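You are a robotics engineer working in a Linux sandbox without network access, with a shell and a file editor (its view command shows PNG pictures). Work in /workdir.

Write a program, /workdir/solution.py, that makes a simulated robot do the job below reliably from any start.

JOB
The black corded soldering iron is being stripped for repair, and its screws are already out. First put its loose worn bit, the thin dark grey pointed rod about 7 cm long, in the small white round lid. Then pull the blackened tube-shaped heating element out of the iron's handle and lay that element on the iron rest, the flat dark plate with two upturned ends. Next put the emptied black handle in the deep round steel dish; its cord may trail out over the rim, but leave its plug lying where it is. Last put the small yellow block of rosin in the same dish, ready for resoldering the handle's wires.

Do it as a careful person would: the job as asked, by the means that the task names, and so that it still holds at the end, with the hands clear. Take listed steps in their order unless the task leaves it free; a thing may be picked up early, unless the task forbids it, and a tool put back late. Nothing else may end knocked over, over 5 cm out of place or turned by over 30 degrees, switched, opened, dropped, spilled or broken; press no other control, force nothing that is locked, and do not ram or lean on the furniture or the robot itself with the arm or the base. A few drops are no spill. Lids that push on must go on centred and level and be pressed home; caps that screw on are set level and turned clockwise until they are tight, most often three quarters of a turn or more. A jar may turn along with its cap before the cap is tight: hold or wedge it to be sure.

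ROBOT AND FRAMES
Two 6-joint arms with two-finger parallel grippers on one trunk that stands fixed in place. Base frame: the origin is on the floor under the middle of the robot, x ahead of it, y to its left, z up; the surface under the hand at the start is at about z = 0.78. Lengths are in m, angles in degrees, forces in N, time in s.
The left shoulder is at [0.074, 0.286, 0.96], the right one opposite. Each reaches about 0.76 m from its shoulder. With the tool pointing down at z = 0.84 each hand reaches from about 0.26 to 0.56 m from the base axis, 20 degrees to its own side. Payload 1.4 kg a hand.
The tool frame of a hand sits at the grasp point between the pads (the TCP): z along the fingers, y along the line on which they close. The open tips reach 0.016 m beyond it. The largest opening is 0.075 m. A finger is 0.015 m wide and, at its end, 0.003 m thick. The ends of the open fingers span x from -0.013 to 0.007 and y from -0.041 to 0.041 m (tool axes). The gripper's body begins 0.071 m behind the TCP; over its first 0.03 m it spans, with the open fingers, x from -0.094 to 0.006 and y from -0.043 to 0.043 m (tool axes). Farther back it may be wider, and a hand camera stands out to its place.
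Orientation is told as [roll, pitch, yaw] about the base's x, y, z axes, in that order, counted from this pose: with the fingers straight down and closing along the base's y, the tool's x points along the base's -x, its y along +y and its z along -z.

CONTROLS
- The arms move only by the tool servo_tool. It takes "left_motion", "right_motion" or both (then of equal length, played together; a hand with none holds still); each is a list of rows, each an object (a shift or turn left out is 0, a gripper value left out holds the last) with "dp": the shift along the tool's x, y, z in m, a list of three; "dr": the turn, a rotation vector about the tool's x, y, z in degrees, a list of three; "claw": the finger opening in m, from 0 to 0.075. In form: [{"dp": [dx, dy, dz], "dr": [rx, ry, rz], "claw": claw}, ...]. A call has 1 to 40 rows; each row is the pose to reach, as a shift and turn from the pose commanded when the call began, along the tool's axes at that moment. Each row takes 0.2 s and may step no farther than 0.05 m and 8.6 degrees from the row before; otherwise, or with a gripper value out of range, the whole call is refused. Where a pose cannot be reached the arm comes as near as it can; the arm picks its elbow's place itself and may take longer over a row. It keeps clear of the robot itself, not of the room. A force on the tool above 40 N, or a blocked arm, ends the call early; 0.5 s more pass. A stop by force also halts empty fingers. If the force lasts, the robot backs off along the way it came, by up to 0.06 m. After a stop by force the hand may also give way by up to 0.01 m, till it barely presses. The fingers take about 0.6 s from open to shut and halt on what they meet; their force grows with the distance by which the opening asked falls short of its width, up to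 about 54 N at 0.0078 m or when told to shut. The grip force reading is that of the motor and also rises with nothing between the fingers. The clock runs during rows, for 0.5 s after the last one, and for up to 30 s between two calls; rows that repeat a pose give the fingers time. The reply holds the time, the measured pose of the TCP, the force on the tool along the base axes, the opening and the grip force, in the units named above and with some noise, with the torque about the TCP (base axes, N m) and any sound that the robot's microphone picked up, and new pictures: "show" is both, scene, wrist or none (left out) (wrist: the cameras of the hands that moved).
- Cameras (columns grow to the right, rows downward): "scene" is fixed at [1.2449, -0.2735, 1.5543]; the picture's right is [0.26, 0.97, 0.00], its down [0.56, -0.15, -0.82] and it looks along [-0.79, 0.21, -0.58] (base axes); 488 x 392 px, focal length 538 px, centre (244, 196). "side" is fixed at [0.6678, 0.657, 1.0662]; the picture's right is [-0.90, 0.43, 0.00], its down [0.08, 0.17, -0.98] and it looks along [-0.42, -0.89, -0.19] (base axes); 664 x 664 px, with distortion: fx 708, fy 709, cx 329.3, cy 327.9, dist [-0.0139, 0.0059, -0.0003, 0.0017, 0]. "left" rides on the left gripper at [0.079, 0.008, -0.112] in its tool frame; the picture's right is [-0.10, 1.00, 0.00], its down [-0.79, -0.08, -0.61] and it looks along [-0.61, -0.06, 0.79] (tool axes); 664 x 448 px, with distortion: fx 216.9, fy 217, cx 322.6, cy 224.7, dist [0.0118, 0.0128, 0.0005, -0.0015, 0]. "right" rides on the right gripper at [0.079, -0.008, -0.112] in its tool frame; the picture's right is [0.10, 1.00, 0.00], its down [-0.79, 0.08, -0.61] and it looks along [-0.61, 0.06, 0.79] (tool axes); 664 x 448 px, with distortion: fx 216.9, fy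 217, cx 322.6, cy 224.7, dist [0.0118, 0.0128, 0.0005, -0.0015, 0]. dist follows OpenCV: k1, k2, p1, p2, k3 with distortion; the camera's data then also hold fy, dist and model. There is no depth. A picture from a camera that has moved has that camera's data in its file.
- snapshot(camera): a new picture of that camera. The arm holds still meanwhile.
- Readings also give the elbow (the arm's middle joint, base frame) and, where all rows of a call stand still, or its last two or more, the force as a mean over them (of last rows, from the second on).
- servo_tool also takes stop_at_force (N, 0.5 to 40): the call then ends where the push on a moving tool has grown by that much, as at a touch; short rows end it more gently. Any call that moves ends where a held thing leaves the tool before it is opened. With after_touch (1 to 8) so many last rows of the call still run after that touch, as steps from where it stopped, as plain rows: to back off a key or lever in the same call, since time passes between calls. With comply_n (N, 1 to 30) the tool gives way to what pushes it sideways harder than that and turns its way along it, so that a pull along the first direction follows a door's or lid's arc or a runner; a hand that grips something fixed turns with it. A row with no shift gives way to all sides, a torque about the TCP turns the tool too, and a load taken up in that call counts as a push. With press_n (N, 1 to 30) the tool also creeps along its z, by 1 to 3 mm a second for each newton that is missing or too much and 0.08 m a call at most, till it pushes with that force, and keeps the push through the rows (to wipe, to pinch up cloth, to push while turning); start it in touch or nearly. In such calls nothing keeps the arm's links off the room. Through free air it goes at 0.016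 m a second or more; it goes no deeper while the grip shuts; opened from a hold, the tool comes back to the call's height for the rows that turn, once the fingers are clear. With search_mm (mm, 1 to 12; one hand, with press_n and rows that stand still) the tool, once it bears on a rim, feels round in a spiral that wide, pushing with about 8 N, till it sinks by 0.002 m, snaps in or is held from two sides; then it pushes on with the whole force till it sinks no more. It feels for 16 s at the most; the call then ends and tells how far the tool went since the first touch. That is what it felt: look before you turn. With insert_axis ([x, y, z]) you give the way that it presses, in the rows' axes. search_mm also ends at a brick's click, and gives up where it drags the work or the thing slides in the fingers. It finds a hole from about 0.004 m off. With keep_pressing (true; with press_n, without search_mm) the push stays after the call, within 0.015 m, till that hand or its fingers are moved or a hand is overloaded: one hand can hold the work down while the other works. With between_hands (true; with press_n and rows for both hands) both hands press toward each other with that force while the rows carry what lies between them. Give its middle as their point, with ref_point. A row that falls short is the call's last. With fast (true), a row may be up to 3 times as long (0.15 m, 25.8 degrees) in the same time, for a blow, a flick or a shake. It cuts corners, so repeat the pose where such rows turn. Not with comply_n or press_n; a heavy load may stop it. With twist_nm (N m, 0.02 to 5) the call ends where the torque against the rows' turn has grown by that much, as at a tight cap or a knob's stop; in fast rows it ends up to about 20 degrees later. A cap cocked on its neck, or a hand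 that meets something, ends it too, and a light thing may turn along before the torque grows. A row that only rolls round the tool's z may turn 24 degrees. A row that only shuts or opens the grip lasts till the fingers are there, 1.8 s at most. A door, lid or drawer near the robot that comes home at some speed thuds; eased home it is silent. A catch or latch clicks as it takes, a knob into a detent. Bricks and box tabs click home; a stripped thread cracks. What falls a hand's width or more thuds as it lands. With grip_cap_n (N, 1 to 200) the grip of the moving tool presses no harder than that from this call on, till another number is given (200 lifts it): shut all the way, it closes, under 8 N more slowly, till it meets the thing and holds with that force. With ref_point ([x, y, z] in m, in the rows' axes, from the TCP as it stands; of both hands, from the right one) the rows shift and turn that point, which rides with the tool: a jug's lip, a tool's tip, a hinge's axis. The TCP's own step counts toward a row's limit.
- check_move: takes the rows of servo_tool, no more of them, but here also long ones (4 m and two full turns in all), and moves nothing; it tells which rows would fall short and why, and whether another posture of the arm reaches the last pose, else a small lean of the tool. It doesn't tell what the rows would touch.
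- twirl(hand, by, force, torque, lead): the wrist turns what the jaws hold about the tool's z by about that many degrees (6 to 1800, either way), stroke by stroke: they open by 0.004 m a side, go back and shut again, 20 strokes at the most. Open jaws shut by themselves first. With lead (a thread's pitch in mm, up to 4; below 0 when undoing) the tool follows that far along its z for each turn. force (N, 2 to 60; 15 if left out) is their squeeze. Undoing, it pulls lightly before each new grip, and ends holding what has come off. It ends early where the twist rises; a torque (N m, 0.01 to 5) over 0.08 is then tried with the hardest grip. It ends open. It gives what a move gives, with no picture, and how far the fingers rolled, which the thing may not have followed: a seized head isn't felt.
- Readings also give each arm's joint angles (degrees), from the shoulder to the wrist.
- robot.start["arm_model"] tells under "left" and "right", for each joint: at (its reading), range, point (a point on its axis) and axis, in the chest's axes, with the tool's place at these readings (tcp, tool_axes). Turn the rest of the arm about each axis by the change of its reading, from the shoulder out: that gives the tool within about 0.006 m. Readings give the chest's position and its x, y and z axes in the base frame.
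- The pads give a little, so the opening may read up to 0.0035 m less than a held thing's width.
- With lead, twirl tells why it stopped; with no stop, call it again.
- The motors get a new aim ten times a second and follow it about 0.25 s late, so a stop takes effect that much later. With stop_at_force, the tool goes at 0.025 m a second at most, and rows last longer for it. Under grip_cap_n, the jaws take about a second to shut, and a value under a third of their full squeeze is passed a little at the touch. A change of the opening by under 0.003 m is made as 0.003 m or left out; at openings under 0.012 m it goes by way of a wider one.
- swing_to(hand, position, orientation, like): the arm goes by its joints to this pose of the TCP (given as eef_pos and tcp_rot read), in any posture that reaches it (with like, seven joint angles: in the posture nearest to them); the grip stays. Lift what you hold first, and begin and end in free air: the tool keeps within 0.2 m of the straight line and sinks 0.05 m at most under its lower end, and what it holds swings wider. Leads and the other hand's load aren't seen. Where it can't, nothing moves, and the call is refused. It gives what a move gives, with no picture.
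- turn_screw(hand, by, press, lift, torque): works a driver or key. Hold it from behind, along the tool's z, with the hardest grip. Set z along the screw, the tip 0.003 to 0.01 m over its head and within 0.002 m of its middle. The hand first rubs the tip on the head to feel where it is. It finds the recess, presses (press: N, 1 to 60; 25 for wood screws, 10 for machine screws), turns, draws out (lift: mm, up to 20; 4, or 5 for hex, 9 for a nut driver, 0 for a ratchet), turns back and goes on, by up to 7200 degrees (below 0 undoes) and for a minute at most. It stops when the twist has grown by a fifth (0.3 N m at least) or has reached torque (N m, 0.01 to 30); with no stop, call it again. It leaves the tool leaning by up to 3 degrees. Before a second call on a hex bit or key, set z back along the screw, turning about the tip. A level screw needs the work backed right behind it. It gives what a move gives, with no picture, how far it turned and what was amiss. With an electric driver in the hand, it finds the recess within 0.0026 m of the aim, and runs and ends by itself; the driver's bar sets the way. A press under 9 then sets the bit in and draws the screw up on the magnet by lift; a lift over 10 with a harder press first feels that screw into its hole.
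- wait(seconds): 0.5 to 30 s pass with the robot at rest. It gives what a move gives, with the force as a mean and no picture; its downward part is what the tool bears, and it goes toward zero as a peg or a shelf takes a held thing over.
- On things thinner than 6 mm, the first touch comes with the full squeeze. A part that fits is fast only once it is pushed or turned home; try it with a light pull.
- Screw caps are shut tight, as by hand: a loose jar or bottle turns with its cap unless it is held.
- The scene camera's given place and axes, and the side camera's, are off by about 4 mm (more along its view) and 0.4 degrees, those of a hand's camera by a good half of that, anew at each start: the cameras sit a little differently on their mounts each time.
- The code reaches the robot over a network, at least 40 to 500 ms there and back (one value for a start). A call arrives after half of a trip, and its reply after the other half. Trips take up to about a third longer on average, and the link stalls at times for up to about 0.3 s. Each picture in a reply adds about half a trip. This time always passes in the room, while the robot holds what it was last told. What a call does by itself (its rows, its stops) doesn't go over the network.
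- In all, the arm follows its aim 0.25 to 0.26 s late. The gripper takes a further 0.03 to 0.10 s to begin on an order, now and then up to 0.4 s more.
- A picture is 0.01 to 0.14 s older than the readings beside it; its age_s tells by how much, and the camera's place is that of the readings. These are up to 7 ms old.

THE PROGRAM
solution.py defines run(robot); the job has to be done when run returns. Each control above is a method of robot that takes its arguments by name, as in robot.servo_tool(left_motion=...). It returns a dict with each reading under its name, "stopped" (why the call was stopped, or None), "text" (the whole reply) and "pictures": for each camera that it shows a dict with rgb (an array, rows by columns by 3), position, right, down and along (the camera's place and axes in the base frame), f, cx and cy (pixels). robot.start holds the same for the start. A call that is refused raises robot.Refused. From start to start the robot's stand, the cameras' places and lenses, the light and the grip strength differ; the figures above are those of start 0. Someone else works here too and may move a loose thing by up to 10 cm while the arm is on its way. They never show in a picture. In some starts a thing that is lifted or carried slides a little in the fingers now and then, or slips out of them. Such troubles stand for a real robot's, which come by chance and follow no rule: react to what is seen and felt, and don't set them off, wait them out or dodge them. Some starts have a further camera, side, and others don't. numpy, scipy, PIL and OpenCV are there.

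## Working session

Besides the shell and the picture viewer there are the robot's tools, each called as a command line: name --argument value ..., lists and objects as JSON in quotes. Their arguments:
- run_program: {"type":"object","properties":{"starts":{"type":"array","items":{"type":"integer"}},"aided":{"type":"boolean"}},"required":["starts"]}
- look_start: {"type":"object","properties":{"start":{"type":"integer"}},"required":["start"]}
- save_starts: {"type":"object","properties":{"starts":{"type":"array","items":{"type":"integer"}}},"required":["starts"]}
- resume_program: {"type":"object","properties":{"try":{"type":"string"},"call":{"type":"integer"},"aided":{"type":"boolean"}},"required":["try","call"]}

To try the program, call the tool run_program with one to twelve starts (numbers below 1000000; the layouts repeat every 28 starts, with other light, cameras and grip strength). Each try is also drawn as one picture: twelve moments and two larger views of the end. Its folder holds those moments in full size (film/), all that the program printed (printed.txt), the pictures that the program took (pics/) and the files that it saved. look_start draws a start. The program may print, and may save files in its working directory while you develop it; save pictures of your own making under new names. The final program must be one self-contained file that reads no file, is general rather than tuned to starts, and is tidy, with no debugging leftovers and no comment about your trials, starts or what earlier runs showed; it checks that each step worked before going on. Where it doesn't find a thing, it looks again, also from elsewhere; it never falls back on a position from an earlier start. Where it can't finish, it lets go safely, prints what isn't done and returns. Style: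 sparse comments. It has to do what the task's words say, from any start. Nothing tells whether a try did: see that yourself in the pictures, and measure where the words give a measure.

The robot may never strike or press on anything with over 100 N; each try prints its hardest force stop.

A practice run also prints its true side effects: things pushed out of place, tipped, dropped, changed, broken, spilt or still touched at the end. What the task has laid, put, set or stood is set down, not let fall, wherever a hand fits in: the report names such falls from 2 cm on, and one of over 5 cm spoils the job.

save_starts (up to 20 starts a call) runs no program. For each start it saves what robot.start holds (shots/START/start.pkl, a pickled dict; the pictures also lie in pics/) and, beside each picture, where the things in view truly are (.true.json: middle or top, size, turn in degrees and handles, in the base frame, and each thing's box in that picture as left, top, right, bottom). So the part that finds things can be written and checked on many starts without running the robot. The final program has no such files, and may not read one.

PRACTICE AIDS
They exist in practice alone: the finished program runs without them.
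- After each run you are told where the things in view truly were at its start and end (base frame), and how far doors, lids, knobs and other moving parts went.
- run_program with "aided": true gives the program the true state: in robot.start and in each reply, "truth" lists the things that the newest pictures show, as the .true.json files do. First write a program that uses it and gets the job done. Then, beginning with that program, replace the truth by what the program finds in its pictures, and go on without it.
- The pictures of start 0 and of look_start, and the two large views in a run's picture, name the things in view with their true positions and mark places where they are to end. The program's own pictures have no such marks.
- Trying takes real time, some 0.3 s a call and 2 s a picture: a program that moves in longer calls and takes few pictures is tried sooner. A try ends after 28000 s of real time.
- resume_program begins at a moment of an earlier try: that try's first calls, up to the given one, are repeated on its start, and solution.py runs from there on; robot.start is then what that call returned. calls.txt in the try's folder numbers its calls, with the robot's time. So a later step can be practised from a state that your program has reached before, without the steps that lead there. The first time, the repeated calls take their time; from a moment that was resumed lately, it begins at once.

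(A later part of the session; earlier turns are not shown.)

```bash
cd /workdir; cat dev/src/d_rig.py dev/src/e_plan.py
```

```text
# ---------------------------------------------------------------- the robot

def eased(steps):
    count = int(np.ceil(1.5 * steps + 1e-6))
    t = np.arange(1, count + 1) / count
    return t * t * (3 - 2 * t)


class Hand:
    """An arm's readings, and the error in them that its camera has shown."""

    def __init__(self, name, start):
        self.name, self.side = name, SIDES[name]
        self.chain = Chain(start["arm_model"][name], start)
        self.read(start)
        self.mount = inverse(self.told) @ View(name, start["pictures"][name]).told
        self.offset, self.stand, self.rest, self.sightings = np.zeros(6), frame(), np.zeros(6), []
        self.aim, self.aim_known = self.told.copy(), True
        self.friction, self.sag = np.radians([0.2, 0.7, 0.45, 0.45, 0.25, 0.25]), np.zeros(6)
        self.holding = self.in_hand = None

    def read(self, reply):
        get = lambda key: reply[f"{self.name}_{key}"]
        self.told = frame(get("eef_pos"), Rotation.from_euler("xyz", get("tcp_rot"), degrees=True).as_matrix() @ DOWN_TOOL)
        self.q = self.chain.solve(self.told, np.radians(get("joint angles"))[Chain.JOINTS])[0][0]
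        self.opening = get("grip_width")

    def true_poses(self, q):
        return [nudged(pose, self.rest) for pose in self.stand @ self.chain.forward(q + self.offset)[0]]

    @property
    def pose(self):
        return self.true_poses(self.q)[0]

    @property
    def load(self):
        return self.pose @ self.in_hand

    @property
    def empty(self):
        return self.opening < 0.0025

    @property
    def lag(self):
        return self.chain.solve(self.aim, self.q)[0][0] - self.q

    def joints_for(self, poses, seed=None):
        """Joint readings at which the tool truly is at these poses, and the room left to the limits."""
        poses = np.array(poses).reshape(-1, 4, 4)
        poses[:, :3, 3] -= self.rest[:3]
        poses[:, :3, :3] = turn(-self.rest[3:]) @ poses[:, :3, :3]
        q, met = self.chain.solve(inverse(self.stand) @ poses, seed)
        return q - self.offset, np.where(met, self.chain.margin(q - self.offset), -90)

    def way_through(self, poses, seed):
        q, room = self.joints_for(poses, seed)
        if room.min() < min(0, self.chain.margin(self.q)) - 3:
            raise Setback(f"the {self.name} arm cannot reach its goal")
        return q

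    def learn(self, view):
        """Take the readings' error from a located picture: joint offsets, the arm's stand, and what is left."""
        (told,), (by_joints,), _, _ = self.chain.forward(view.joints)
        true, weight = view.pose @ inverse(self.mount), np.array([1, 1, 1, 0.2, 0.2, 0.2])
        by_stand = np.eye(6)
        by_stand[:3, 3:] = -skew(told[:3, 3])
        self.sightings.append((np.c_[by_joints, by_stand] * weight[:, None], twist_between(told, true) * weight))
        gains, errors = (np.concatenate(column) for column in zip(*self.sightings))
        found = np.linalg.solve(gains.T @ gains + np.diag(np.repeat([0.0011, 0.016], [9, 3])), gains.T @ errors)
        self.offset, self.stand = found[:6], frame(found[6:9], turn(found[9:]))
        self.rest = twist_between(self.stand @ self.chain.forward(view.joints + self.offset)[0][0], true)

    def aims_for(self, path, keep_load):
        """Joint commands that lead the readings along a path in spite of the joints' friction."""
        lead = self.lag - self.sag
        band = 0.6 * self.friction if keep_load else self.friction
        low, high = (np.minimum(-band, lead), np.maximum(band, lead)) if keep_load else (-band, band)
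        aims = [self.q + self.lag]
        for before, q in zip(np.r_[[self.q], path], path):
            lead = np.clip(lead + 3 * (q - before), low, high)
            aims.append(q + lead + self.sag)
        return np.array(aims), lead

    def learn_friction(self, lead):
        """Set the friction and sag by how far the arm trails at the end of a free move."""
        if not self.aim_known:
            self.aim, self.aim_known = self.chain.forward(self.q + self.sag + lead)[0][0], True
        error = np.clip(self.lag - self.sag - lead, -0.012, 0.012)
        self.friction = np.clip(self.friction + 0.2 * error * lead / self.friction, 0.001, 0.04)
        self.sag += 0.3 * error

    def paced(self, q, stride):
        """Poses along a path of joint angles, cut anew into rows that ease in and out."""
        poses = self.chain.forward(q)[0]
        sizes = np.c_[np.array([apart(a, b) for a, b in zip(poses, poses[1:])]) / [stride, 5.0],
                      np.abs(np.diff(q[:, :3], axis=0)) / (2 * stride + 0.01)]
        done = np.r_[0, np.cumsum(sizes.max(1) + 1e-6)]
        return self.chain.forward(np.stack([np.interp(eased(done[-1]) * done[-1], done, joint) for joint in q.T], 1))[0]

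    def cloud(self):
        """Points of the gripper and of what it holds, in the tool's frame."""
        own = hand_cloud(round(self.opening, 3))
        return np.r_[own, moved(self.in_hand, thing_cloud(self.holding))] if self.holding else own

    def solids(self, with_camera):
        """Convex pieces of the gripper and the arm where they are now."""
        parts = [moved(self.pose, part) for part in hand_parts(self.opening) + CAMERA_PARTS * with_camera]
        _, _, (points,), (axes,) = self.chain.forward(self.q + self.offset)
        points = moved(self.stand, points)
        joints = [points[0] - 0.04 * UP, *points[1:4], points[5]]
        ball = box((-1, 1), (-1, 1), (-1, 1)) * 0.036
        parts += [np.r_[a + ball, b + ball] for a, b in zip(joints, joints[1:])]
        outward = axes[4] * np.sign(axes[4] @ (points[4] - points[5]))
        return parts + [np.r_[points[4] + 0.8 * ball, points[4] + 0.04 * outward + 0.8 * ball]]


class Rig:
    """Moves the hands by their true poses and takes located pictures."""

    def __init__(self, robot):
        self.robot = robot
        self.hands = {name: Hand(name, robot.start) for name in SIDES}
        self.fixed, self.keyframes, self.heard = {}, [], ""

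    def other(self, hand):
        return next(h for h in self.hands.values() if h is not hand)

    def servo(self, paths, claw=None, show="none"):
        """Command poses, a path for each hand."""
        rows = {f"{hand.name}_motion": [
            {"dp": step[:3, 3].tolist(), "dr": np.degrees(turn_of(step[:3, :3])).tolist(),
             **({} if claw is None else {"claw": float(claw)})} for step in inverse(hand.aim) @ path]
            for hand, path in paths.items()}
        reply = self.robot.servo_tool(**rows, show=show)
        self.heard += reply.get("heard") or ""
        for hand in self.hands.values():
            hand.read(reply)
        for hand, path in paths.items():
            hand.aim = path[-1]
            if reply["stopped"]:
                hand.aim, hand.aim_known = hand.told.copy(), False
        for hand in self.hands.values():
            if hand.holding and hand.empty:
                raise Setback(f"the {hand.holding.name} slipped out of the {hand.name} hand")
        if reply["stopped"]:
            raise Setback(f"a move was stopped: {reply['stopped']}")
        return reply

    def play(self, joints, stride, keep_load=False, claw=None):
        """Run through joint readings, a path for each hand; gives the lead that each command ends with."""
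        aims = {hand: hand.aims_for(q, keep_load) for hand, q in joints.items()}
        paths = {hand: hand.paced(q, stride) for hand, (q, _) in aims.items()}
        count = max(map(len, paths.values()))
        for first in range(0, count, 40):
            index = np.arange(first, min(first + 40, count))
            self.servo({hand: path[np.minimum(index, len(path) - 1)] for hand, path in paths.items()}, claw)
        return {hand: lead for hand, (_, lead) in aims.items()}

    def sweep(self, joints, stride=0.03, claw=None):
        """A move through free air."""
        for hand, lead in self.play(joints, stride, claw=claw).items():
            hand.learn_friction(lead)

    def slide(self, hand, goal, stride=0.01, keep_load=False):
        start = hand.pose
        line = [nudged(start, share * twist_between(start, goal)) for share in np.arange(1, 9) / 8]
        self.play({hand: hand.way_through(line, hand.q)}, stride, keep_load)

    def close_in(self, hand, goal, exactly=False):
        """Line up over a goal, then go straight to it; false if the hand is held up well over it."""
        above = shifted(goal, max(hand.pose[2, 3] - goal[2, 3], 0) * UP)
        for pose in (above, goal):
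            if differ(hand.pose, pose, 0.004, 4):
                self.slide(hand, pose)
        for _ in range(2):
            if hand.pose[2, 3] > goal[2, 3] + 0.009:
                return False
            if exactly and differ(hand.pose, goal, 0.0014, 1.2):
                self.slide(hand, goal, keep_load=True)
        return True

    def travel(self, hand, goal, relief, claw=None):
        """Go to a pose, rising only as far as the things on the way ask for."""
        start, shares = hand.pose, np.linspace(0, 1, 41)[:, None]
        end = hand.way_through(goal, None)
        even = hand.q + shares * (end - hand.q)
        poses = np.array(hand.true_poses(even))
        poses[:, :3, 3] = start[:3, 3] + shares * (goal[:3, 3] - start[:3, 3])
        lifts = relief.sunk(moved(poses, hand.cloud())) + 0.014
        lifts = uniform_filter1d(maximum_filter1d(np.maximum(lifts, 0) * differ(start, goal, 0.015, 6), 7), 5)
        way = hand.way_through(shifted(poses, lifts[:, None] * UP), even)
        self.sweep({hand: np.r_[way, end]}, 0.022 if hand.holding else 0.03, claw)

    def grip(self, hand, opening):
        """Move the fingers, with the arm's command eased back to where the arm is."""
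        lag = hand.sag + np.clip(hand.lag - hand.sag, -0.4 * hand.friction, 0.4 * hand.friction)
        if np.abs(hand.lag - lag).max() > 0.012:
            self.servo({hand: hand.paced(np.array([hand.q + hand.lag, hand.q + lag]), 0.015)})
        self.servo({hand: hand.chain.forward([hand.q + lag] * 3)[0]}, opening)

    def view_of(self, camera, picture):
        view = View(camera, picture)
        if camera in self.hands:
            view.pose, view.joints = self.hands[camera].pose @ self.hands[camera].mount, self.hands[camera].q
        elif camera in self.fixed:
            view.pose = self.fixed[camera].pose.copy()
        view.clear = 1 - view.cover([s for h in self.hands.values() for s in h.solids(h.name != camera)], 5)
        loaded = [hand for hand in self.hands.values() if hand.holding]
        view.clear_for = {hand.holding.name: view.clear for hand in loaded}
        view.clear = view.clear & (1 - view.cover([s for h in loaded for s in h.holding.solids(h.load)], 4))
        return view

    def wrist_views(self, hands):
        pictures = self.servo({hand: np.array([hand.aim] * 2) for hand in hands}, show="wrist")["pictures"]
        return [self.view_of(hand.name, pictures[hand.name]) for hand in hands]

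    def fixed_views(self):
        return [self.view_of(camera, self.robot.snapshot(camera=camera)["pictures"][camera]) for camera in self.fixed]

    def locate(self, view):
        """Place a hand camera's picture on the bench's grain, where enough of that shows."""
        expected = view.pose.copy()
        weights = np.diag([100.0] * 3 + [30.0] * 3)
        prior = lambda _: (weights @ twist_between(expected, view.pose), weights)
        for reach in (20, 5):
            view.rectify()
            links = link_up(view, best_partners(view, self.keyframes, 3), reach)
            adjust([view], links, prior)
        if not links or differ(expected, view.pose, 0.03, 8):
            view.pose = expected
            return view
        view.located = True
        view.rectify()
        self.hands[view.camera].learn(view)
        known = np.max([k.seen * k.detail for k in self.keyframes], 0)
        if sum(link.count for link in links) > 150 and (view.seen * view.detail > 1.6 * known + 0.1).sum() > 150:
            self.keyframes.append(view)
        return view

    def survey_prior(self, views):
        misfit, jacobian = np.zeros((len(views), 6)), np.zeros((6 * len(views),) * 2)
        for k, view in enumerate(views):
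            gain = np.eye(6)
            if view.camera in self.hands:
                hand = self.hands[view.camera]
                tool = view.pose @ inverse(hand.mount)
                error = twist_between(hand.chain.forward(view.joints)[0][0], tool)
                gain[:3, 3:] = -skew(tool[:3, 3] - view.pose[:3, 3])
                weights = np.diag([1 / 0.005] * 3 + [1 / 0.08] * 3)
            else:
                error = twist_between(view.told, view.pose)
                weights = np.eye(6) / 0.005
                weights[:3, :3] = np.diag([1 / 0.003, 1 / 0.003, 1 / 0.007]) @ view.told[:3, :3].T
            misfit[k] = weights @ error
            jacobian[6 * k:6 * k + 6, 6 * k:6 * k + 6] = weights @ gain
        return misfit.ravel(), jacobian

    def map_bench(self, views):
        """Set the cameras' mounts by the open fingertips, then locate all the views together."""
        for hand in self.hands.values():
            own = [View(hand.name, view.picture) for view in views if view.camera == hand.name]
            for view in own:
                view.pose = hand.mount
            tips, score = fit(FINGERTIPS, frame(), own, in_space(0.006, 0), scales=(1, 0.6, 0.3, 0.1))
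            if score > FINGERTIPS.sure:
                hand.mount = inverse(tips) @ hand.mount
        for reach in (55, 16, 4):
            for view in views:
                view.rectify()
            pairs = {frozenset((v, o)): (v, o) for v in views for o in best_partners(v, views, 3)}
            links = [link for a, b in pairs.values() for link in link_up(a, [b], reach)]
            adjust(views, links, self.survey_prior)
        for view in views:
            view.rectify()
            view.located = any(view in (link.a, link.b) for link in links)
            if view.camera not in self.hands:
                self.fixed[view.camera] = view
            elif view.located:
                self.hands[view.camera].learn(view)
        self.keyframes = [view for view in views if view.located]


# ---------------------------------------------------------------- room to move

STEEPEST_LEAN = 43


def skin(parts, spacing):
    """Evenly spread points on the faces of convex parts, their outermost corners among them."""
    points = []
    for part in parts:
        for corners in part[ConvexHull(part, qhull_options="QJ").simplices]:
            count = int(np.linalg.norm(np.ptp(corners, axis=0)) / spacing * 1.5) + 1
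            u, v = np.triu_indices(count + 1)
            points.append(np.c_[u, v - u, count - v] @ corners / count)
    points = np.concatenate(points)
    points = points[np.argsort(-np.linalg.norm(points - points.mean(0), axis=1))]
    return points[np.unique(np.round(points / spacing).astype(int), axis=0, return_index=True)[1]]


@functools.cache
def hand_cloud(opening):
    parts = hand_parts(opening)
    tips = np.concatenate([part[part[:, 2] > 0] for part in parts])
    return np.concatenate([tips, skin(parts[:2], 0.008), skin(parts[2:5] + CAMERA_PARTS[1:], 0.02)])


@functools.cache
def thing_cloud(shape):
    return skin(shape.body, 0.007)


@functools.cache
def wall_cloud(shape):
    return skin(shape.walls or shape.body, 0.0013)


class Relief:
    """Heights of what stands on the bench, grown by several margins."""

    ORIGIN, STEP, SIZE = np.array([0.0, -0.6]), 0.002, (480, 660)
    MARGINS = {1: 6.0, 3: 1.5, 6: 0.4, 10: 0.1}

    def __init__(self, clouds):
        heights = np.zeros(self.SIZE, np.float32)
        heights[:int(PLATFORM_FRONT / self.STEP) + 1] = PLATFORM_TOP
        for cloud in clouds:
            np.maximum.at(heights, self.cells(cloud), cloud[:, 2])
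        self.grown = {cells: cv2.dilate(heights, disc(cells)) for cells in (0, *self.MARGINS)}

    def cells(self, points):
        index = np.round((points[..., :2] - self.ORIGIN) / self.STEP).astype(int)
        return tuple(np.moveaxis(np.clip(index, 0, np.array(self.SIZE) - 1), -1, 0))

    def depth(self, points, margin):
        """How far each set of points lies under the grown heights."""
        return (self.grown[margin][self.cells(points)] - points[..., 2]).max(-1)

    def sunk(self, points):
        """How far each set of points has to rise to be over the bench and well clear of the things on it."""
        return np.maximum(self.depth(points, 6), BENCH - points[..., 2].min(-1))

    def buries(self, points):
        return (self.depth(points[:, None], 1) > 0).mean() > 0.5

    def hides(self, points, eye):
        ways = (eye - points) / np.linalg.norm(eye - points, axis=1, keepdims=True)
        return self.depth(points[:, None] + ways[:, None] * np.arange(0.004, 0.1, 0.003)[:, None], 0) > 0

    def cost(self, points):
        return sum(weight * np.log1p(np.maximum(self.depth(points, margin) / 0.004 + 0.15 * margin, 0))
                   for margin, weight in self.MARGINS.items())

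    def crowding(self, points):
        """The cost that the points would have down on the bench."""
        return self.cost(points * [1, 1, 0] + BENCH * UP)


def reach_cost(hand, poses):
    """Penalty for tool poses near the ends of the arm's joints, there and a little higher."""
    q, room = hand.joints_for(poses)
    room = np.minimum(room, hand.joints_for(shifted(poses, 0.05 * UP), q)[1])
    return np.maximum(20 - room, 0) ** 2 / 100 + 20 * (room < 3)


def posture_cost(hand, poses, opening, relief):
    """Penalty for tool poses that are hard to reach, close to other things, or far from upright."""
    points = moved(poses, hand_cloud(round(opening, 3)))
    bulk = points[:, hand_cloud(round(opening, 3))[:, 2] < -0.03, 2].min(1)
    sideways = np.abs(poses[:, 2, 1])
    return (reach_cost(hand, poses) + relief.cost(points) + np.maximum(BENCH + 0.03 - bulk, 0) * 300 + 12 * sideways ** 2)


def laying(shape, targets, in_hand):
    """Tool poses that lay a held thing at the targets, tilted back where the camera would meet the bench."""
    tools = targets @ inverse(in_hand)
    excess = np.maximum(np.arcsin(-tools[:, 2, 0]) - np.radians(STEEPEST_LEAN), 0)
    tools[:, :3, :3] = turn(tools[:, :3, 1] * excess[:, None]) @ tools[:, :3, :3]
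    loads, corners = tools @ in_hand, np.concatenate(shape.parts)[::3]
    shift = targets[:, :3, 3] - loads[:, :3, 3]
    shift[:, 2] = moved(targets, corners)[..., 2].min(1) - moved(loads, corners)[..., 2].min(1)
    return shifted(tools, shift), np.degrees(excess)


def off_floor(poses, floor, opening):
    """The tool poses, raised where need be so that the fingertips stay over the floor."""
    corners = np.concatenate([TIP_CORNERS + [0, side * (opening / 2 + 0.0025), 0] for side in (1, -1)])
    lowest = moved(poses, corners)[..., 2].min(-1)
    return shifted(poses, np.maximum(floor - lowest, 0)[..., None] * UP)


class Grip:
    """Where a thing may be taken: places on its x axis, and turns about its z with the width met."""

    def __init__(self, places, widths, depth, leans, slack):
        self.places, self.widths, self.depth, self.leans, self.slack = places, widths, depth, leans, slack

    def choices(self):
        """Tool poses in the thing's frame, their widths and how much each is disliked."""
        poses, widths, costs = [], [], []
        for (rank, place), (yaw, width), lean in itertools.product(enumerate(self.places), self.widths.items(), self.leans):
            poses.append(tool_pose([place, 0, 0], yaw, lean) @ frame([0, 0, -self.depth]))
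            widths.append(width)
            costs.append(0.3 * rank + ((lean - self.leans[0]) / 25) ** 2)
        return np.array(poses), np.array(widths), np.array(costs)


GRIPS = {
    BIT: Grip([-0.003], {0: 0.007, 180: 0.007}, 0.013, [10, 18, 2, 28, 38], 0.022),
    IRON: Grip([-0.012, -0.024, 0.0], {0: 0.024}, 0.004, [25, 15, 35, 5], 0.024),
    HANDLE: Grip([0.0, -0.015, 0.015], {0: 0.024, 180: 0.024}, 0.004, [25, 15, 35, 5, 45], 0.024),
    ELEMENT: Grip([0.012, 0.0], {180: 0.013, 0: 0.013}, 0.008, [25, 15, 35, 5, 45], 0.024),
    ROSIN: Grip([0.0], {0: 0.039, 90: 0.035, 180: 0.039, 270: 0.035}, 0.0125, [20, 14, 26, 5, 35], 0.018),
}
```

```bash
cd /workdir; cat dev/src/f_scene.py
```

```text
# ---------------------------------------------------------------- where things are

HOME = {BIT: LID, ELEMENT: REST, HANDLE: DISH, ROSIN: DISH}
FLOORS = {LID: 0.0035, REST: 0.002, DISH: 0.014, None: 0.0}
STANCES = {(HANDLE, DISH): (0.025, -5.5)}
# Dark things show only faint edges on the dark rest, and the dish mirrors the handle's ends.
GUISES = {(BIT, REST): dataclasses.replace(BIT, cue=(0, 0, 0), any_edge=1.5),
          (ELEMENT, REST): dataclasses.replace(ELEMENT, cue=(0, 0, 0), any_edge=1.5),
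          (HANDLE, DISH): dataclasses.replace(HANDLE, weakest_side=0.15)}


def lying(shape, vessel, xy, yaw):
    """The pose in which a thing rests in a vessel, or on the bench."""
    height, slope = STANCES.get((shape, vessel), (shape.height, shape.slope))
    return frame([xy[0], xy[1], BENCH + FLOORS[vessel] + height], about("z", yaw) @ about("y", -slope))


def within(vessel, pose, points):
    size = np.abs(np.concatenate(vessel.parts)).max(0)[:2]
    local = moved(inverse(pose), np.atleast_2d(points))[:, :2] / size
    return np.linalg.norm(local, ord=2 if vessel.symmetry == 1 else np.inf, axis=1).max() < 1


class Scene:
    """The poses of the things that are not in a hand, kept up to date from the pictures."""

    def __init__(self):
        self.poses, self.support, self.unsure = {}, {}, set()
        self.first_views, self.first_poses = [], np.zeros((0, 4, 4))

    def take_in(self, views):
        for shape in (DISH, LID, REST, IRON, ROSIN, BIT):
            self.search(shape, views)
        self.first_views, self.first_poses = views, np.reshape(list(self.poses.values()), (-1, 4, 4))

    def sure(self, shape):
        return shape in self.poses and shape not in self.unsure

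    def relief(self, without=None, also=()):
        return Relief([moved(pose, wall_cloud(s)) for s, pose in self.poses.items() if s is not without] + list(also))

    def vessel_at(self, xy):
        return next((v for v in FLOORS if v in self.poses and within(v, self.poses[v], [*xy[:2], BENCH])), None)

    def floor_at(self, pose):
        return BENCH + FLOORS[self.vessel_at(pose[:3, 3])]

    def resting(self, shape, xy, yaw):
        return lying(shape, None if shape in FLOORS else self.vessel_at(xy), xy, yaw)

    def expect(self, shape, pose):
        """Note where a thing that has left a hand should have come to rest."""
        self.poses[shape], self.support[shape] = self.resting(shape, pose[:2, 3], heading(pose)), []
        self.unsure.add(shape)

    def at_home(self, shape):
        vessel, pose = HOME[shape], self.poses[shape]
        low = pose[2, 3] < lying(shape, vessel, pose[:2, 3], 0)[2, 3] + 0.008
        return low and within(vessel, self.poses[vessel], moved(pose, np.concatenate(shape.parts)))

    def guise(self, shape, pose):
        return GUISES.get((shape, self.vessel_at(pose[:3, 3])), shape)

    def match(self, shape, pose, *how, **options):
        return fit(self.guise(shape, pose), pose, *how, **options)

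    def mostly_there(self, shape, pose, views, relief):
        lenient = dataclasses.replace(self.guise(shape, pose), weakest_side=0)
        return fit(lenient, pose, views, on_level(0.001, 0), relief, scales=(1,))[1] > shape.sure - 0.04

    def look_alike(self, shape, pose, score):
        """Whether a find away from the job's things looked much the same in the first views."""
        if shape not in self.poses or flat_gap(self.first_poses, pose).min(initial=1) < 0.12:
            return False
        return fit(shape, pose, self.first_views, on_level(0.003, 3), scales=(1,))[1] > score - 0.15

    def best_find(self, shape, views, relief, near, radius):
        """The likeliest pose within a radius; its score counts for less where it does not show plainly."""
        spots = candidates(shape, views, shape.height, near, radius, 8)
        if HOME.get(shape) is DISH and DISH in self.poses:
            height = lying(shape, DISH, near, 0)[2, 3] - BENCH
            spots += candidates(shape, views, height, self.poses[DISH][:3, 3], 0.06, 3)
        if shape in (BIT, ELEMENT) and REST in self.poses:
            rest = self.poses[REST]
            spots += [(moved(rest, [x, y, 0]), heading(rest) + yaw)
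                      for x in (-0.008, 0.008) for y in (-0.014, 0, 0.014) for yaw in (0, 180)]

        def rate(xy, yaw):
            pose, score = self.match(shape, self.resting(shape, xy, yaw), views, on_level(0.008, 8 * (shape.symmetry > 1)), relief)
            if score < 0.25 or relief.buries(moved(pose, thing_cloud(shape))) or self.look_alike(shape, pose, score):
                return pose, 0.0
            return pose, score * plainness(shape, pose, views, relief)

        pose, score = max((rate(*spot) for spot in spots), key=SCORE, default=(None, 0.0))
        if score and shape.slope:
            return max((pose, score), rate(pose[:2, 3], heading(pose) + 180), key=SCORE)
        return pose, score

    def search(self, shape, views):
        pose, score = self.best_find(shape, views, self.relief(shape), WORK_MIDDLE, 1.0)
        if score > shape.sure:
            self.note(shape, pose, views)

    def track(self, shape, views):
        """Follow a thing from its last pose; a poor view counts only where it shows it elsewhere."""
        before, relief = self.poses[shape], self.relief(shape)
        plain = plainness(shape, before, views, relief)
        if plain < 0.5:
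            return
        freedom = on_level(0.006, 5 * (shape.symmetry > 1))
        pose, score = self.match(shape, before, views, freedom, relief)
        if differ(before, pose, 0.004, 4):
            pose, score = self.match(shape, pose, views, freedom, relief)
        stayed = not differ(before, pose, 0.006, 8)
        score *= 1 if stayed else plain
        if score < shape.sure:
            found, worth = self.best_find(shape, views, relief, before[:3, 3], 0.15)
            if worth > max(shape.sure, score + 0.08):
                self.note(shape, found, views)
            elif plain > 0.7 and self.mostly_there(shape, pose if stayed else before, views, relief):
                self.unsure.discard(shape)
            elif plain > 0.7:
                self.unsure.add(shape)
        elif plain > 0.7 or not stayed:
            if not differ(before, pose, 0.003, 3):
                views = [view for view in self.support[shape] if view.located][-3:] + views
                pose, _ = self.match(shape, pose, views, freedom, relief, scales=(0.4, 0.15))
            self.note(shape, pose, views)

    def note(self, shape, pose, views):
        self.poses[shape], self.support[shape] = pose, list(views)
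        self.unsure.discard(shape)

    def homes(self, shape):
        """Poses in which a thing would lie in its place, and how much each is disliked."""
        vessel = HOME[shape]
        centre = self.poses[vessel][:3, 3]
        if shape is ROSIN:
            poses = np.array([lying(shape, vessel, centre + about("z", way) @ [radius, 0, 0], way + yaw)
                              for way in range(0, 360, 6) for radius in (0.028, 0.032, 0.036, 0.04)
                              for yaw in (0, 90, 180, 270)])
            costs = self.relief(shape).cost(moved(poses, thing_cloud(shape)))
            best = np.argsort(costs)[:120]
            return poses[best], costs[best] - costs.min()
        if shape is HANDLE:
            # The cord's spring swings the handle round unless it leaves the dish towards the robot.
            yaws = np.arange(-15, 76, 15)
            poses = [lying(shape, vessel, centre, yaw) @ frame([-0.005, -0.006, 0]) for yaw in yaws]
            return rolled(poses, ((yaws - 28) / 30) ** 2)
        yaws = np.arange(0, 360, 15) if shape is BIT else heading(self.poses[vessel]) + np.array([0, 180])
        return rolled([lying(shape, vessel, centre, yaw) for yaw in yaws], np.zeros(len(yaws)))

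    def free_spots(self, shape, load):
        """Poses on the open bench between the job's things, and how much each is disliked."""
        spots = [a + share * (b - a) for a, b in itertools.combinations(self.first_poses[:, :2, 3], 2)
                 for share in (0.1, 0.3, 0.5, 0.7, 0.9)]
        poses = np.array([lying(shape, None, spot, heading(load) + yaw) for spot in spots
                          for yaw in (0, -30, 30, -60, 60) if not self.vessel_at(spot)])
        costs = 2 * self.relief().crowding(moved(poses, thing_cloud(shape))) + 8 * flat_gap(poses, load)
        best = np.argsort(costs)[:30]
        return (poses[best], costs[best]) if shape is ROSIN else rolled(poses[best], costs[best])


def rolled(poses, costs):
    """Each pose of a round thing, also rolled about its own axis."""
    rolls = [frame(rotation=about("x", roll)) for roll in (0, -12, 12, -24, 24)]
    return np.array([pose @ roll for pose in poses for roll in rolls]), np.repeat(costs, len(rolls))
```

```bash
cd /workdir; cat dev/src/g_job.py
```

```text
# ---------------------------------------------------------------- the job

LOOKOUTS = [(0.30, 0.13, 0.95), (0.40, 0.14, 0.93), (0.36, 0.30, 0.95)]
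PARKED = (0.29, 0.32, 0.98)
HOVER = 0.045
TRIES_A_STEP = 7
STEPS = {BIT: "the worn bit is not in the lid", ELEMENT: "the heating element is not on the rest",
         HANDLE: "the handle is not in the dish", ROSIN: "the rosin is not in the dish"}


def centred(in_hand):
    """The pose of a thing in the tool's frame once the pads have laid it square between them."""
    axis = np.abs(in_hand[1, :3]).argmax()
    facing = in_hand[:3, axis] * np.sign(in_hand[1, axis])
    return frame(in_hand[:3, 3] * [1, 0, 1], turn(np.cross(facing, [0, 1, 0])) @ in_hand[:3, :3])


class Job:
    def __init__(self, robot):
        self.rig = Rig(robot)
        self.hands = self.left, self.right = self.rig.hands["left"], self.rig.hands["right"]
        self.scene = Scene()
        self.done, self.set_down, self.missing = set(), set(), set()
        self.stripped = False

    # ---- seeing

    def survey(self):
        rig = self.rig
        views = [rig.view_of(camera, picture) for camera, picture in rig.robot.start["pictures"].items()]
        for x, y, z in LOOKOUTS:
            goals = {hand: hand.joints_for(tool_pose([x, hand.side * y, z]))[0][0] for hand in self.hands}
            rig.sweep({hand: np.linspace(hand.q, q, 12) for hand, q in goals.items()})
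            views += rig.wrist_views(self.hands)
        rig.map_bench(views)
        self.scene.take_in(list(rig.keyframes) or views)

    def observe(self, *hands):
        views = [self.rig.locate(view) for view in self.rig.wrist_views(hands)] + self.rig.fixed_views()
        for shape in list(self.scene.poses):
            self.scene.track(shape, views)
        self.missing &= self.scene.unsure
        for hand in hands:
            if hand.holding:
                self.refit_load(hand, views)
        return views

    def refit_load(self, hand, views):
        """See how a thing sits in the fingers; a big change has to fit clearly better."""
        shape, relief, (x, y, z) = hand.holding, self.scene.relief(), hand.pose[:3, :3].T
        if max(shown(shape, hand.load, views, relief).values(), default=0) < 0.25:
            return
        ways = [np.r_[0.01 * x, 0, 0, 0], np.r_[0.008 * z, 0, 0, 0], np.r_[0.002 * y, 0, 0, 0], np.r_[0, 0, 0, 0.17 * y]]
        match = lambda ways, *scales: self.scene.match(shape, hand.load, views, lambda _: ways, relief, scales)
        pose, score = match(ways[:3], 0.3, 0.15)
        pose, score = max((pose, score + 0.04), match(ways, 1, 0.4, 0.15), key=SCORE)
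        pose, score = max((pose, score + 0.04), match(ways, 2.2, 1, 0.4, 0.15), key=SCORE)
        if score > shape.sure:
            hand.in_hand = centred(inverse(hand.pose) @ pose)

    def find(self, shape):
        """Look from further places for a thing that is not where it was thought to be."""
        scene, views = self.scene, []
        if shape in scene.poses and shape not in self.missing:
            return
        spots = [tool_pose([x, side * y, z]) for x, y, z in LOOKOUTS for side in SIDES.values()]
        if shape in scene.poses:
            last = scene.poses[shape]
            spots = [tool_pose(last[:3, 3], yaw, 25) @ frame([0, 0, -0.105]) for yaw in (0, -50, 50)] \
                + sorted(spots, key=lambda spot: flat_gap(spot, last))
        for spot in spots:
            costs = {hand: posture_cost(hand, spot[None], FULL_OPEN, scene.relief())[0] for hand in self.hands}
            hand = min(costs, key=lambda h: costs[h] + 3 * bool(h.holding) - 4 * h.side * spot[1, 3])
            if costs[hand] > 10:
                continue
            if hand.holding:
                self.put(hand)
            self.make_room(hand, spot)
            self.go(hand, spot, FULL_OPEN)
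            views = [view for view in views if view.located][-3:] + self.observe(hand)
            if not scene.sure(shape):
                scene.search(shape, views)
            if scene.sure(shape):
                self.missing.discard(shape)
                return
        raise Setback(f"the {shape.name} is nowhere to be seen")

    def check(self, shape):
        self.done.discard(shape)
        for thing in (HOME[shape], shape):
            self.missing |= {thing} & self.scene.unsure
            self.find(thing)
        if not self.scene.at_home(shape):
            raise Setback(STEPS[shape])
        self.done.add(shape)

    # ---- planning

    def best_target(self, shape, hand, in_hand, width, targets, relief):
        """The best of some poses for a thing that is held so, and its cost."""
        poses, costs = targets
        tools, tilts = laying(shape, poses, in_hand)
        tools = off_floor(tools, self.scene.floor_at(poses[0]), width)
        costs = costs + posture_cost(hand, tools, width + 0.008, relief) + 3 * (tools[:, 2, 0] + 0.42) ** 2 + tilts / 5
        if hand.holding:
            costs += 0.15 * np.linalg.norm(turn_of(tools[:, :3, :3] @ hand.pose[:3, :3].T), axis=1)
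        return poses[costs.argmin()], costs.min()

    def choose_grasp(self, shape, hands, then):
        """The cost, hand, grasp and width that suit both the thing where it lies and what `then` rates."""
        grip, pose, relief = GRIPS[shape], self.scene.poses[shape], self.scene.relief(shape)
        grasps, widths, dislikes = grip.choices()
        options = []
        for hand, width in itertools.product(hands, set(widths)):
            index = np.flatnonzero(widths == width)
            tools = off_floor(pose @ grasps[index], self.scene.floor_at(pose) - 0.0005, width + grip.slack)
            costs = dislikes[index] + posture_cost(hand, tools, width + grip.slack, relief)
            options += [(cost, hand, inverse(pose) @ tool, width) for cost, tool in zip(costs, tools)]
        best = (np.inf, None, None, None)
        for cost, hand, grasp, width in sorted(options, key=COST)[:40]:
            if cost < best[0]:
                best = min(best, (cost + then(hand, inverse(grasp), width), hand, grasp, width), key=COST)
        return best

    def plan_pull(self, hand, in_hand, width):
        """The cost, the tool pose for holding the iron out, and the other hand's grasp on its element."""
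        scene, helper, relief = self.scene, self.rig.other(hand), self.scene.relief(IRON)
        middle = frame(scene.first_poses[:, :3, 3].mean(0))
        irons = np.array([frame([x, y, BENCH + 0.06], about("z", yaw * helper.side)) for x in np.arange(0.28, 0.47, 0.03)
                          for y in np.arange(-0.12, 0.13, 0.04) for yaw in (70, 85, 100)])
        tools, recoil = irons @ inverse(in_hand), 0.08 * irons[:, :3, 0]
        costs = relief.crowding(moved(irons, thing_cloud(IRON))) + 8 * flat_gap(irons @ ELEMENT_SEAT, middle)
        costs += posture_cost(hand, tools, width, relief) + posture_cost(hand, shifted(tools, -recoil), width, relief) / 2
        if ROSIN in scene.poses:
            costs += 20 * np.maximum(0.11 - flat_gap(irons @ frame([-0.1, 0, 0]), scene.poses[ROSIN]), 0)
        best = np.argsort(costs)[:30]
        irons, tools, recoil, costs = irons[best], tools[best], recoil[best], costs[best]
        own = cKDTree(moved(inverse(in_hand), hand_cloud(round(width, 3))))
        grasps, (thickness, *_), dislikes = GRIPS[ELEMENT].choices()
        opening, options = thickness + GRIPS[ELEMENT].slack, []
        for grasp, dislike in zip(ELEMENT_SEAT @ grasps, dislikes):
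            if grasp[0, 0] > 0 and own.query(moved(grasp, hand_cloud(opening)))[0].min() > 0.025:
                total = costs + dislike + posture_cost(helper, irons @ grasp, opening, relief)
                total += posture_cost(helper, shifted(irons @ grasp, recoil), opening, relief) / 2
                total += self.best_target(ELEMENT, helper, inverse(grasp) @ ELEMENT_SEAT, thickness, scene.homes(ELEMENT), relief)[1]
                options.append((total.min(), tools[total.argmin()], grasp))
        return min(options, key=COST, default=(np.inf, None, None))

    # ---- moving

    def go(self, hand, goal, claw=None):
        other = self.rig.other(hand)
        in_the_way = [moved(other.pose, other.cloud())] if other.holding and other.holding is not IRON else []
        self.rig.travel(hand, goal, self.scene.relief(also=in_the_way), claw)

    def park(self, hand):
        x, y, z = PARKED
        goal = tool_pose([x, hand.side * y, z])
        if differ(hand.pose, goal, 0.03, 15):
            self.go(hand, goal)

    def make_room(self, hand, goal):
        other = self.rig.other(hand)
        if other.holding and flat_gap(other.load, goal) < 0.22:
            self.put(other)
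        if not other.holding:
            self.park(other)

    def approach(self, hand, goal, heights, watched):
        """Come down on a goal in stages, looking before each; false if a watched thing has moved."""
        scene, top = self.scene, hand.pose[2, 3]
        planned = {shape: scene.poses[shape] for shape in watched}
        for stage, height in enumerate(heights):
            self.observe(hand)
            if stage == 0 and watched and watched[0] in scene.unsure:
                self.missing.add(watched[0])
                raise Setback(f"the {watched[0].name} is not where it was")
            if any(differ(pose, scene.poses[shape], 0.007, 8) for shape, pose in planned.items()):
                self.rig.close_in(hand, shifted(hand.pose, (top - hand.pose[2, 3]) * UP))
                return False
            if not self.rig.close_in(hand, shifted(goal(), height * UP), exactly=stage >= 1):
                if hand.holding and stage:
                    break
                raise Setback(f"something is in the way of the {hand.name} hand")
        return True

    def pick(self, shape, hands, then):
        scene = self.scene
        for _ in range(5):
            cost, hand, grasp, width = self.choose_grasp(shape, [h for h in hands if not h.holding], then)
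            if hand is None:
                raise Setback(f"no grasp suits the {shape.name}")
            goal = lambda: scene.poses[shape] @ grasp
            self.make_room(hand, goal())
            self.go(hand, shifted(goal(), HOVER * UP), width + GRIPS[shape].slack)
            if self.approach(hand, goal, (0.012, 0.0, 0.0), [shape]):
                self.rig.grip(hand, 0.0)
                if not width - 0.0045 < hand.opening < width + 0.004:
                    raise Setback(f"the fingers did not close on the {shape.name}")
                hand.holding, hand.in_hand = shape, centred(inverse(hand.pose) @ scene.poses.pop(shape))
                self.set_down.discard(shape)
                self.rig.slide(hand, shifted(hand.pose, 0.02 * UP), 0.008)
                self.observe(hand)
                return hand
        raise Setback(f"the {shape.name} does not keep still")

    def put(self, hand, vessel=None):
        """Set a hand's load down in a vessel, or else on the open bench."""
        scene, shape = self.scene, hand.holding
        watched = [vessel] + [s for s in scene.poses if HOME.get(s) is vessel] if vessel else []
        lift = max(vessel.height - FLOORS[vessel] + 0.012, 0.022) if vessel else 0.022
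        for _ in range(5):
            targets = scene.homes(shape) if vessel else scene.free_spots(shape, hand.load)
            target, _ = self.best_target(shape, hand, hand.in_hand, hand.opening, targets, scene.relief())
            anchor = lambda: scene.poses[vessel][:3, 3] if vessel else 0
            offset = shifted(target, -anchor())
            tool = lambda: laying(shape, shifted(offset, anchor())[None], hand.in_hand)[0][0]
            goal = lambda: off_floor(tool(), scene.floor_at(target), hand.opening)
            self.go(hand, shifted(goal(), lift * UP))
            if self.approach(hand, goal, (lift / 2 + 0.003, 0.005, -0.0015), watched):
                self.let_go(hand)
                self.set_down.add(shape)
                self.observe(hand)
                return
        raise Setback(f"found no steady place for the {shape.name}")

    def let_go(self, hand):
        if hand.holding:
            self.scene.expect(hand.holding, hand.load)
        hand.holding = None
        self.rig.grip(hand, min(hand.opening + 0.011, FULL_OPEN))
        self.rig.slide(hand, shifted(hand.pose, 0.06 * UP), 0.012)

    # ---- the steps

    def strip(self):
        """Hold the iron out with one hand and pull its element out with the other."""
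        rig, hand, helper = self.rig, self.right, self.left
        if helper.holding:
            self.put(helper)
        if not hand.holding:
            self.find(IRON)
            self.pick(IRON, [hand], lambda *grasp: self.plan_pull(*grasp)[0])
        _, tool, grasp = self.plan_pull(hand, hand.in_hand, hand.opening)
        if tool is None:
            self.put(hand)
            raise Setback("the grip on the iron leaves no room for the other hand")
        self.go(hand, tool)
        self.observe(hand)
        (thickness, *_), slack = GRIPS[ELEMENT].widths.values(), GRIPS[ELEMENT].slack
        self.go(helper, hand.load @ grasp @ frame([0, 0, -0.055]), thickness + slack)
        for back in (0.025, 0.0, 0.0):
            self.observe(helper, hand)
            rig.close_in(helper, hand.load @ grasp @ frame([0, 0, -back]), exactly=back == 0)
        rig.grip(helper, 0.0)
        if abs(helper.opening - thickness) > 0.003:
            raise Setback("the fingers did not close on the element")
        helper.holding, helper.in_hand = ELEMENT, centred(inverse(helper.pose) @ hand.load @ ELEMENT_SEAT)
        self.pull_apart()
        self.observe(helper, hand)

    def pull_apart(self):
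        """Draw the hands apart a little at a time, high enough for their recoil."""
        rig, relief, axis = self.rig, self.scene.relief(), self.right.load[:3, 0]
        ways = {self.right: -axis, self.left: axis}
        began = {hand: hand.pose for hand in ways}
        spread_by = lambda gap, lift: {
            hand: hand.way_through(shifted(began[hand], way * gap / 2 + lift * UP), hand.q) for hand, way in ways.items()}
        rig.heard, lift = "", 0.0
        for _ in range(20):
            spread = sum((hand.pose[:3, 3] - began[hand][:3, 3]) @ way for hand, way in ways.items())
            recoils = [moved(hand.true_poses(hand.q + hand.lag)[0], hand.cloud()) for hand in ways]
            lift += max(0, max(map(relief.sunk, recoils)) + 0.012)
            rig.play(spread_by(spread + 0.017, lift), 0.006, keep_load=True)
            if self.came_apart():
                self.right.holding, self.stripped = HANDLE, True
                rig.play(spread_by(0.08, 0), 0.012)
                return
        raise Setback("the element does not come out")

    def came_apart(self):
        gap = apart(self.left.load, self.right.load @ ELEMENT_SEAT)[0]
        return "pop" in self.rig.heard or gap > 0.06 and not (self.left.empty or self.right.empty)

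    def deliver(self, shape):
        scene, vessel = self.scene, HOME[shape]
        self.find(vessel)
        if shape is ELEMENT and not self.stripped:
            self.strip()
        hand = next((hand for hand in self.hands if hand.holding is shape), None)
        if hand is None:
            self.find(shape)
            if not (shape in self.set_down and scene.at_home(shape)):
                targets, relief = scene.homes(shape), scene.relief(shape)
                hand = self.pick(shape, self.hands, lambda *grasp: self.best_target(shape, *grasp, targets, relief)[1])
        if hand:
            if not self.rig.other(hand).holding:
                self.park(self.rig.other(hand))
            self.put(hand, vessel)
        self.check(shape)

    def review(self):
        for hand in self.hands:
            self.park(hand)
        self.observe(*self.hands)
        for shape in STEPS:
            self.check(shape)

    def recover(self):
        """Work out what each hand still has, take the strain off, and look again."""
        left, right = self.hands
        if right.holding is IRON and left.holding is ELEMENT:
            if self.came_apart():
                right.holding, self.stripped = HANDLE, True
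            elif right.empty and not left.empty:
                right.holding, left.holding, left.in_hand = None, IRON, left.in_hand @ inverse(ELEMENT_SEAT)
            else:
                left.holding = None
        for hand in self.hands:
            if hand.holding and hand.empty:
                self.scene.expect(hand.holding, hand.load)
                self.missing.add(hand.holding)
                hand.holding = None
        self.rig.play({hand: hand.q[None] for hand in self.hands}, 0.012)
        for hand in self.hands:
            if not hand.holding and hand.pose[2, 3] < BENCH + 0.1:
                self.let_go(hand)
        self.observe(*self.hands)

    def work(self):
        self.survey()
        setbacks = collections.Counter()
        while max(setbacks.values(), default=0) < TRIES_A_STEP:
            try:
                if setbacks:
                    self.recover()
                for shape in STEPS:
                    if shape not in self.done:
                        self.deliver(shape)
                return self.review()
            except (Setback, self.rig.robot.Refused) as trouble:
                print(f"Setback: {trouble}.")
                setbacks[len(self.done)] += 1

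    def wind_up(self):
        """Set down whatever is still held and take the hands away."""
        for _ in range(3):
            try:
                if any(hand.holding for hand in self.hands) or len(self.done) < len(STEPS):
                    self.recover()
                for hand in self.hands:
                    if hand.holding:
                        self.put(hand)
                    self.park(hand)
                return
            except (Setback, self.rig.robot.Refused) as trouble:
                print(f"Setback: {trouble}.")


def run(robot):
    job = Job(robot)
    try:
        job.work()
    except (Setback, robot.Refused) as trouble:
        print(f"Giving up: {trouble}.")
    job.wind_up()
    undone = [text for shape, text in STEPS.items() if shape not in job.done]
    print(f"Not done: {'; '.join(undone)}." if undone else "All four steps are done.")
```

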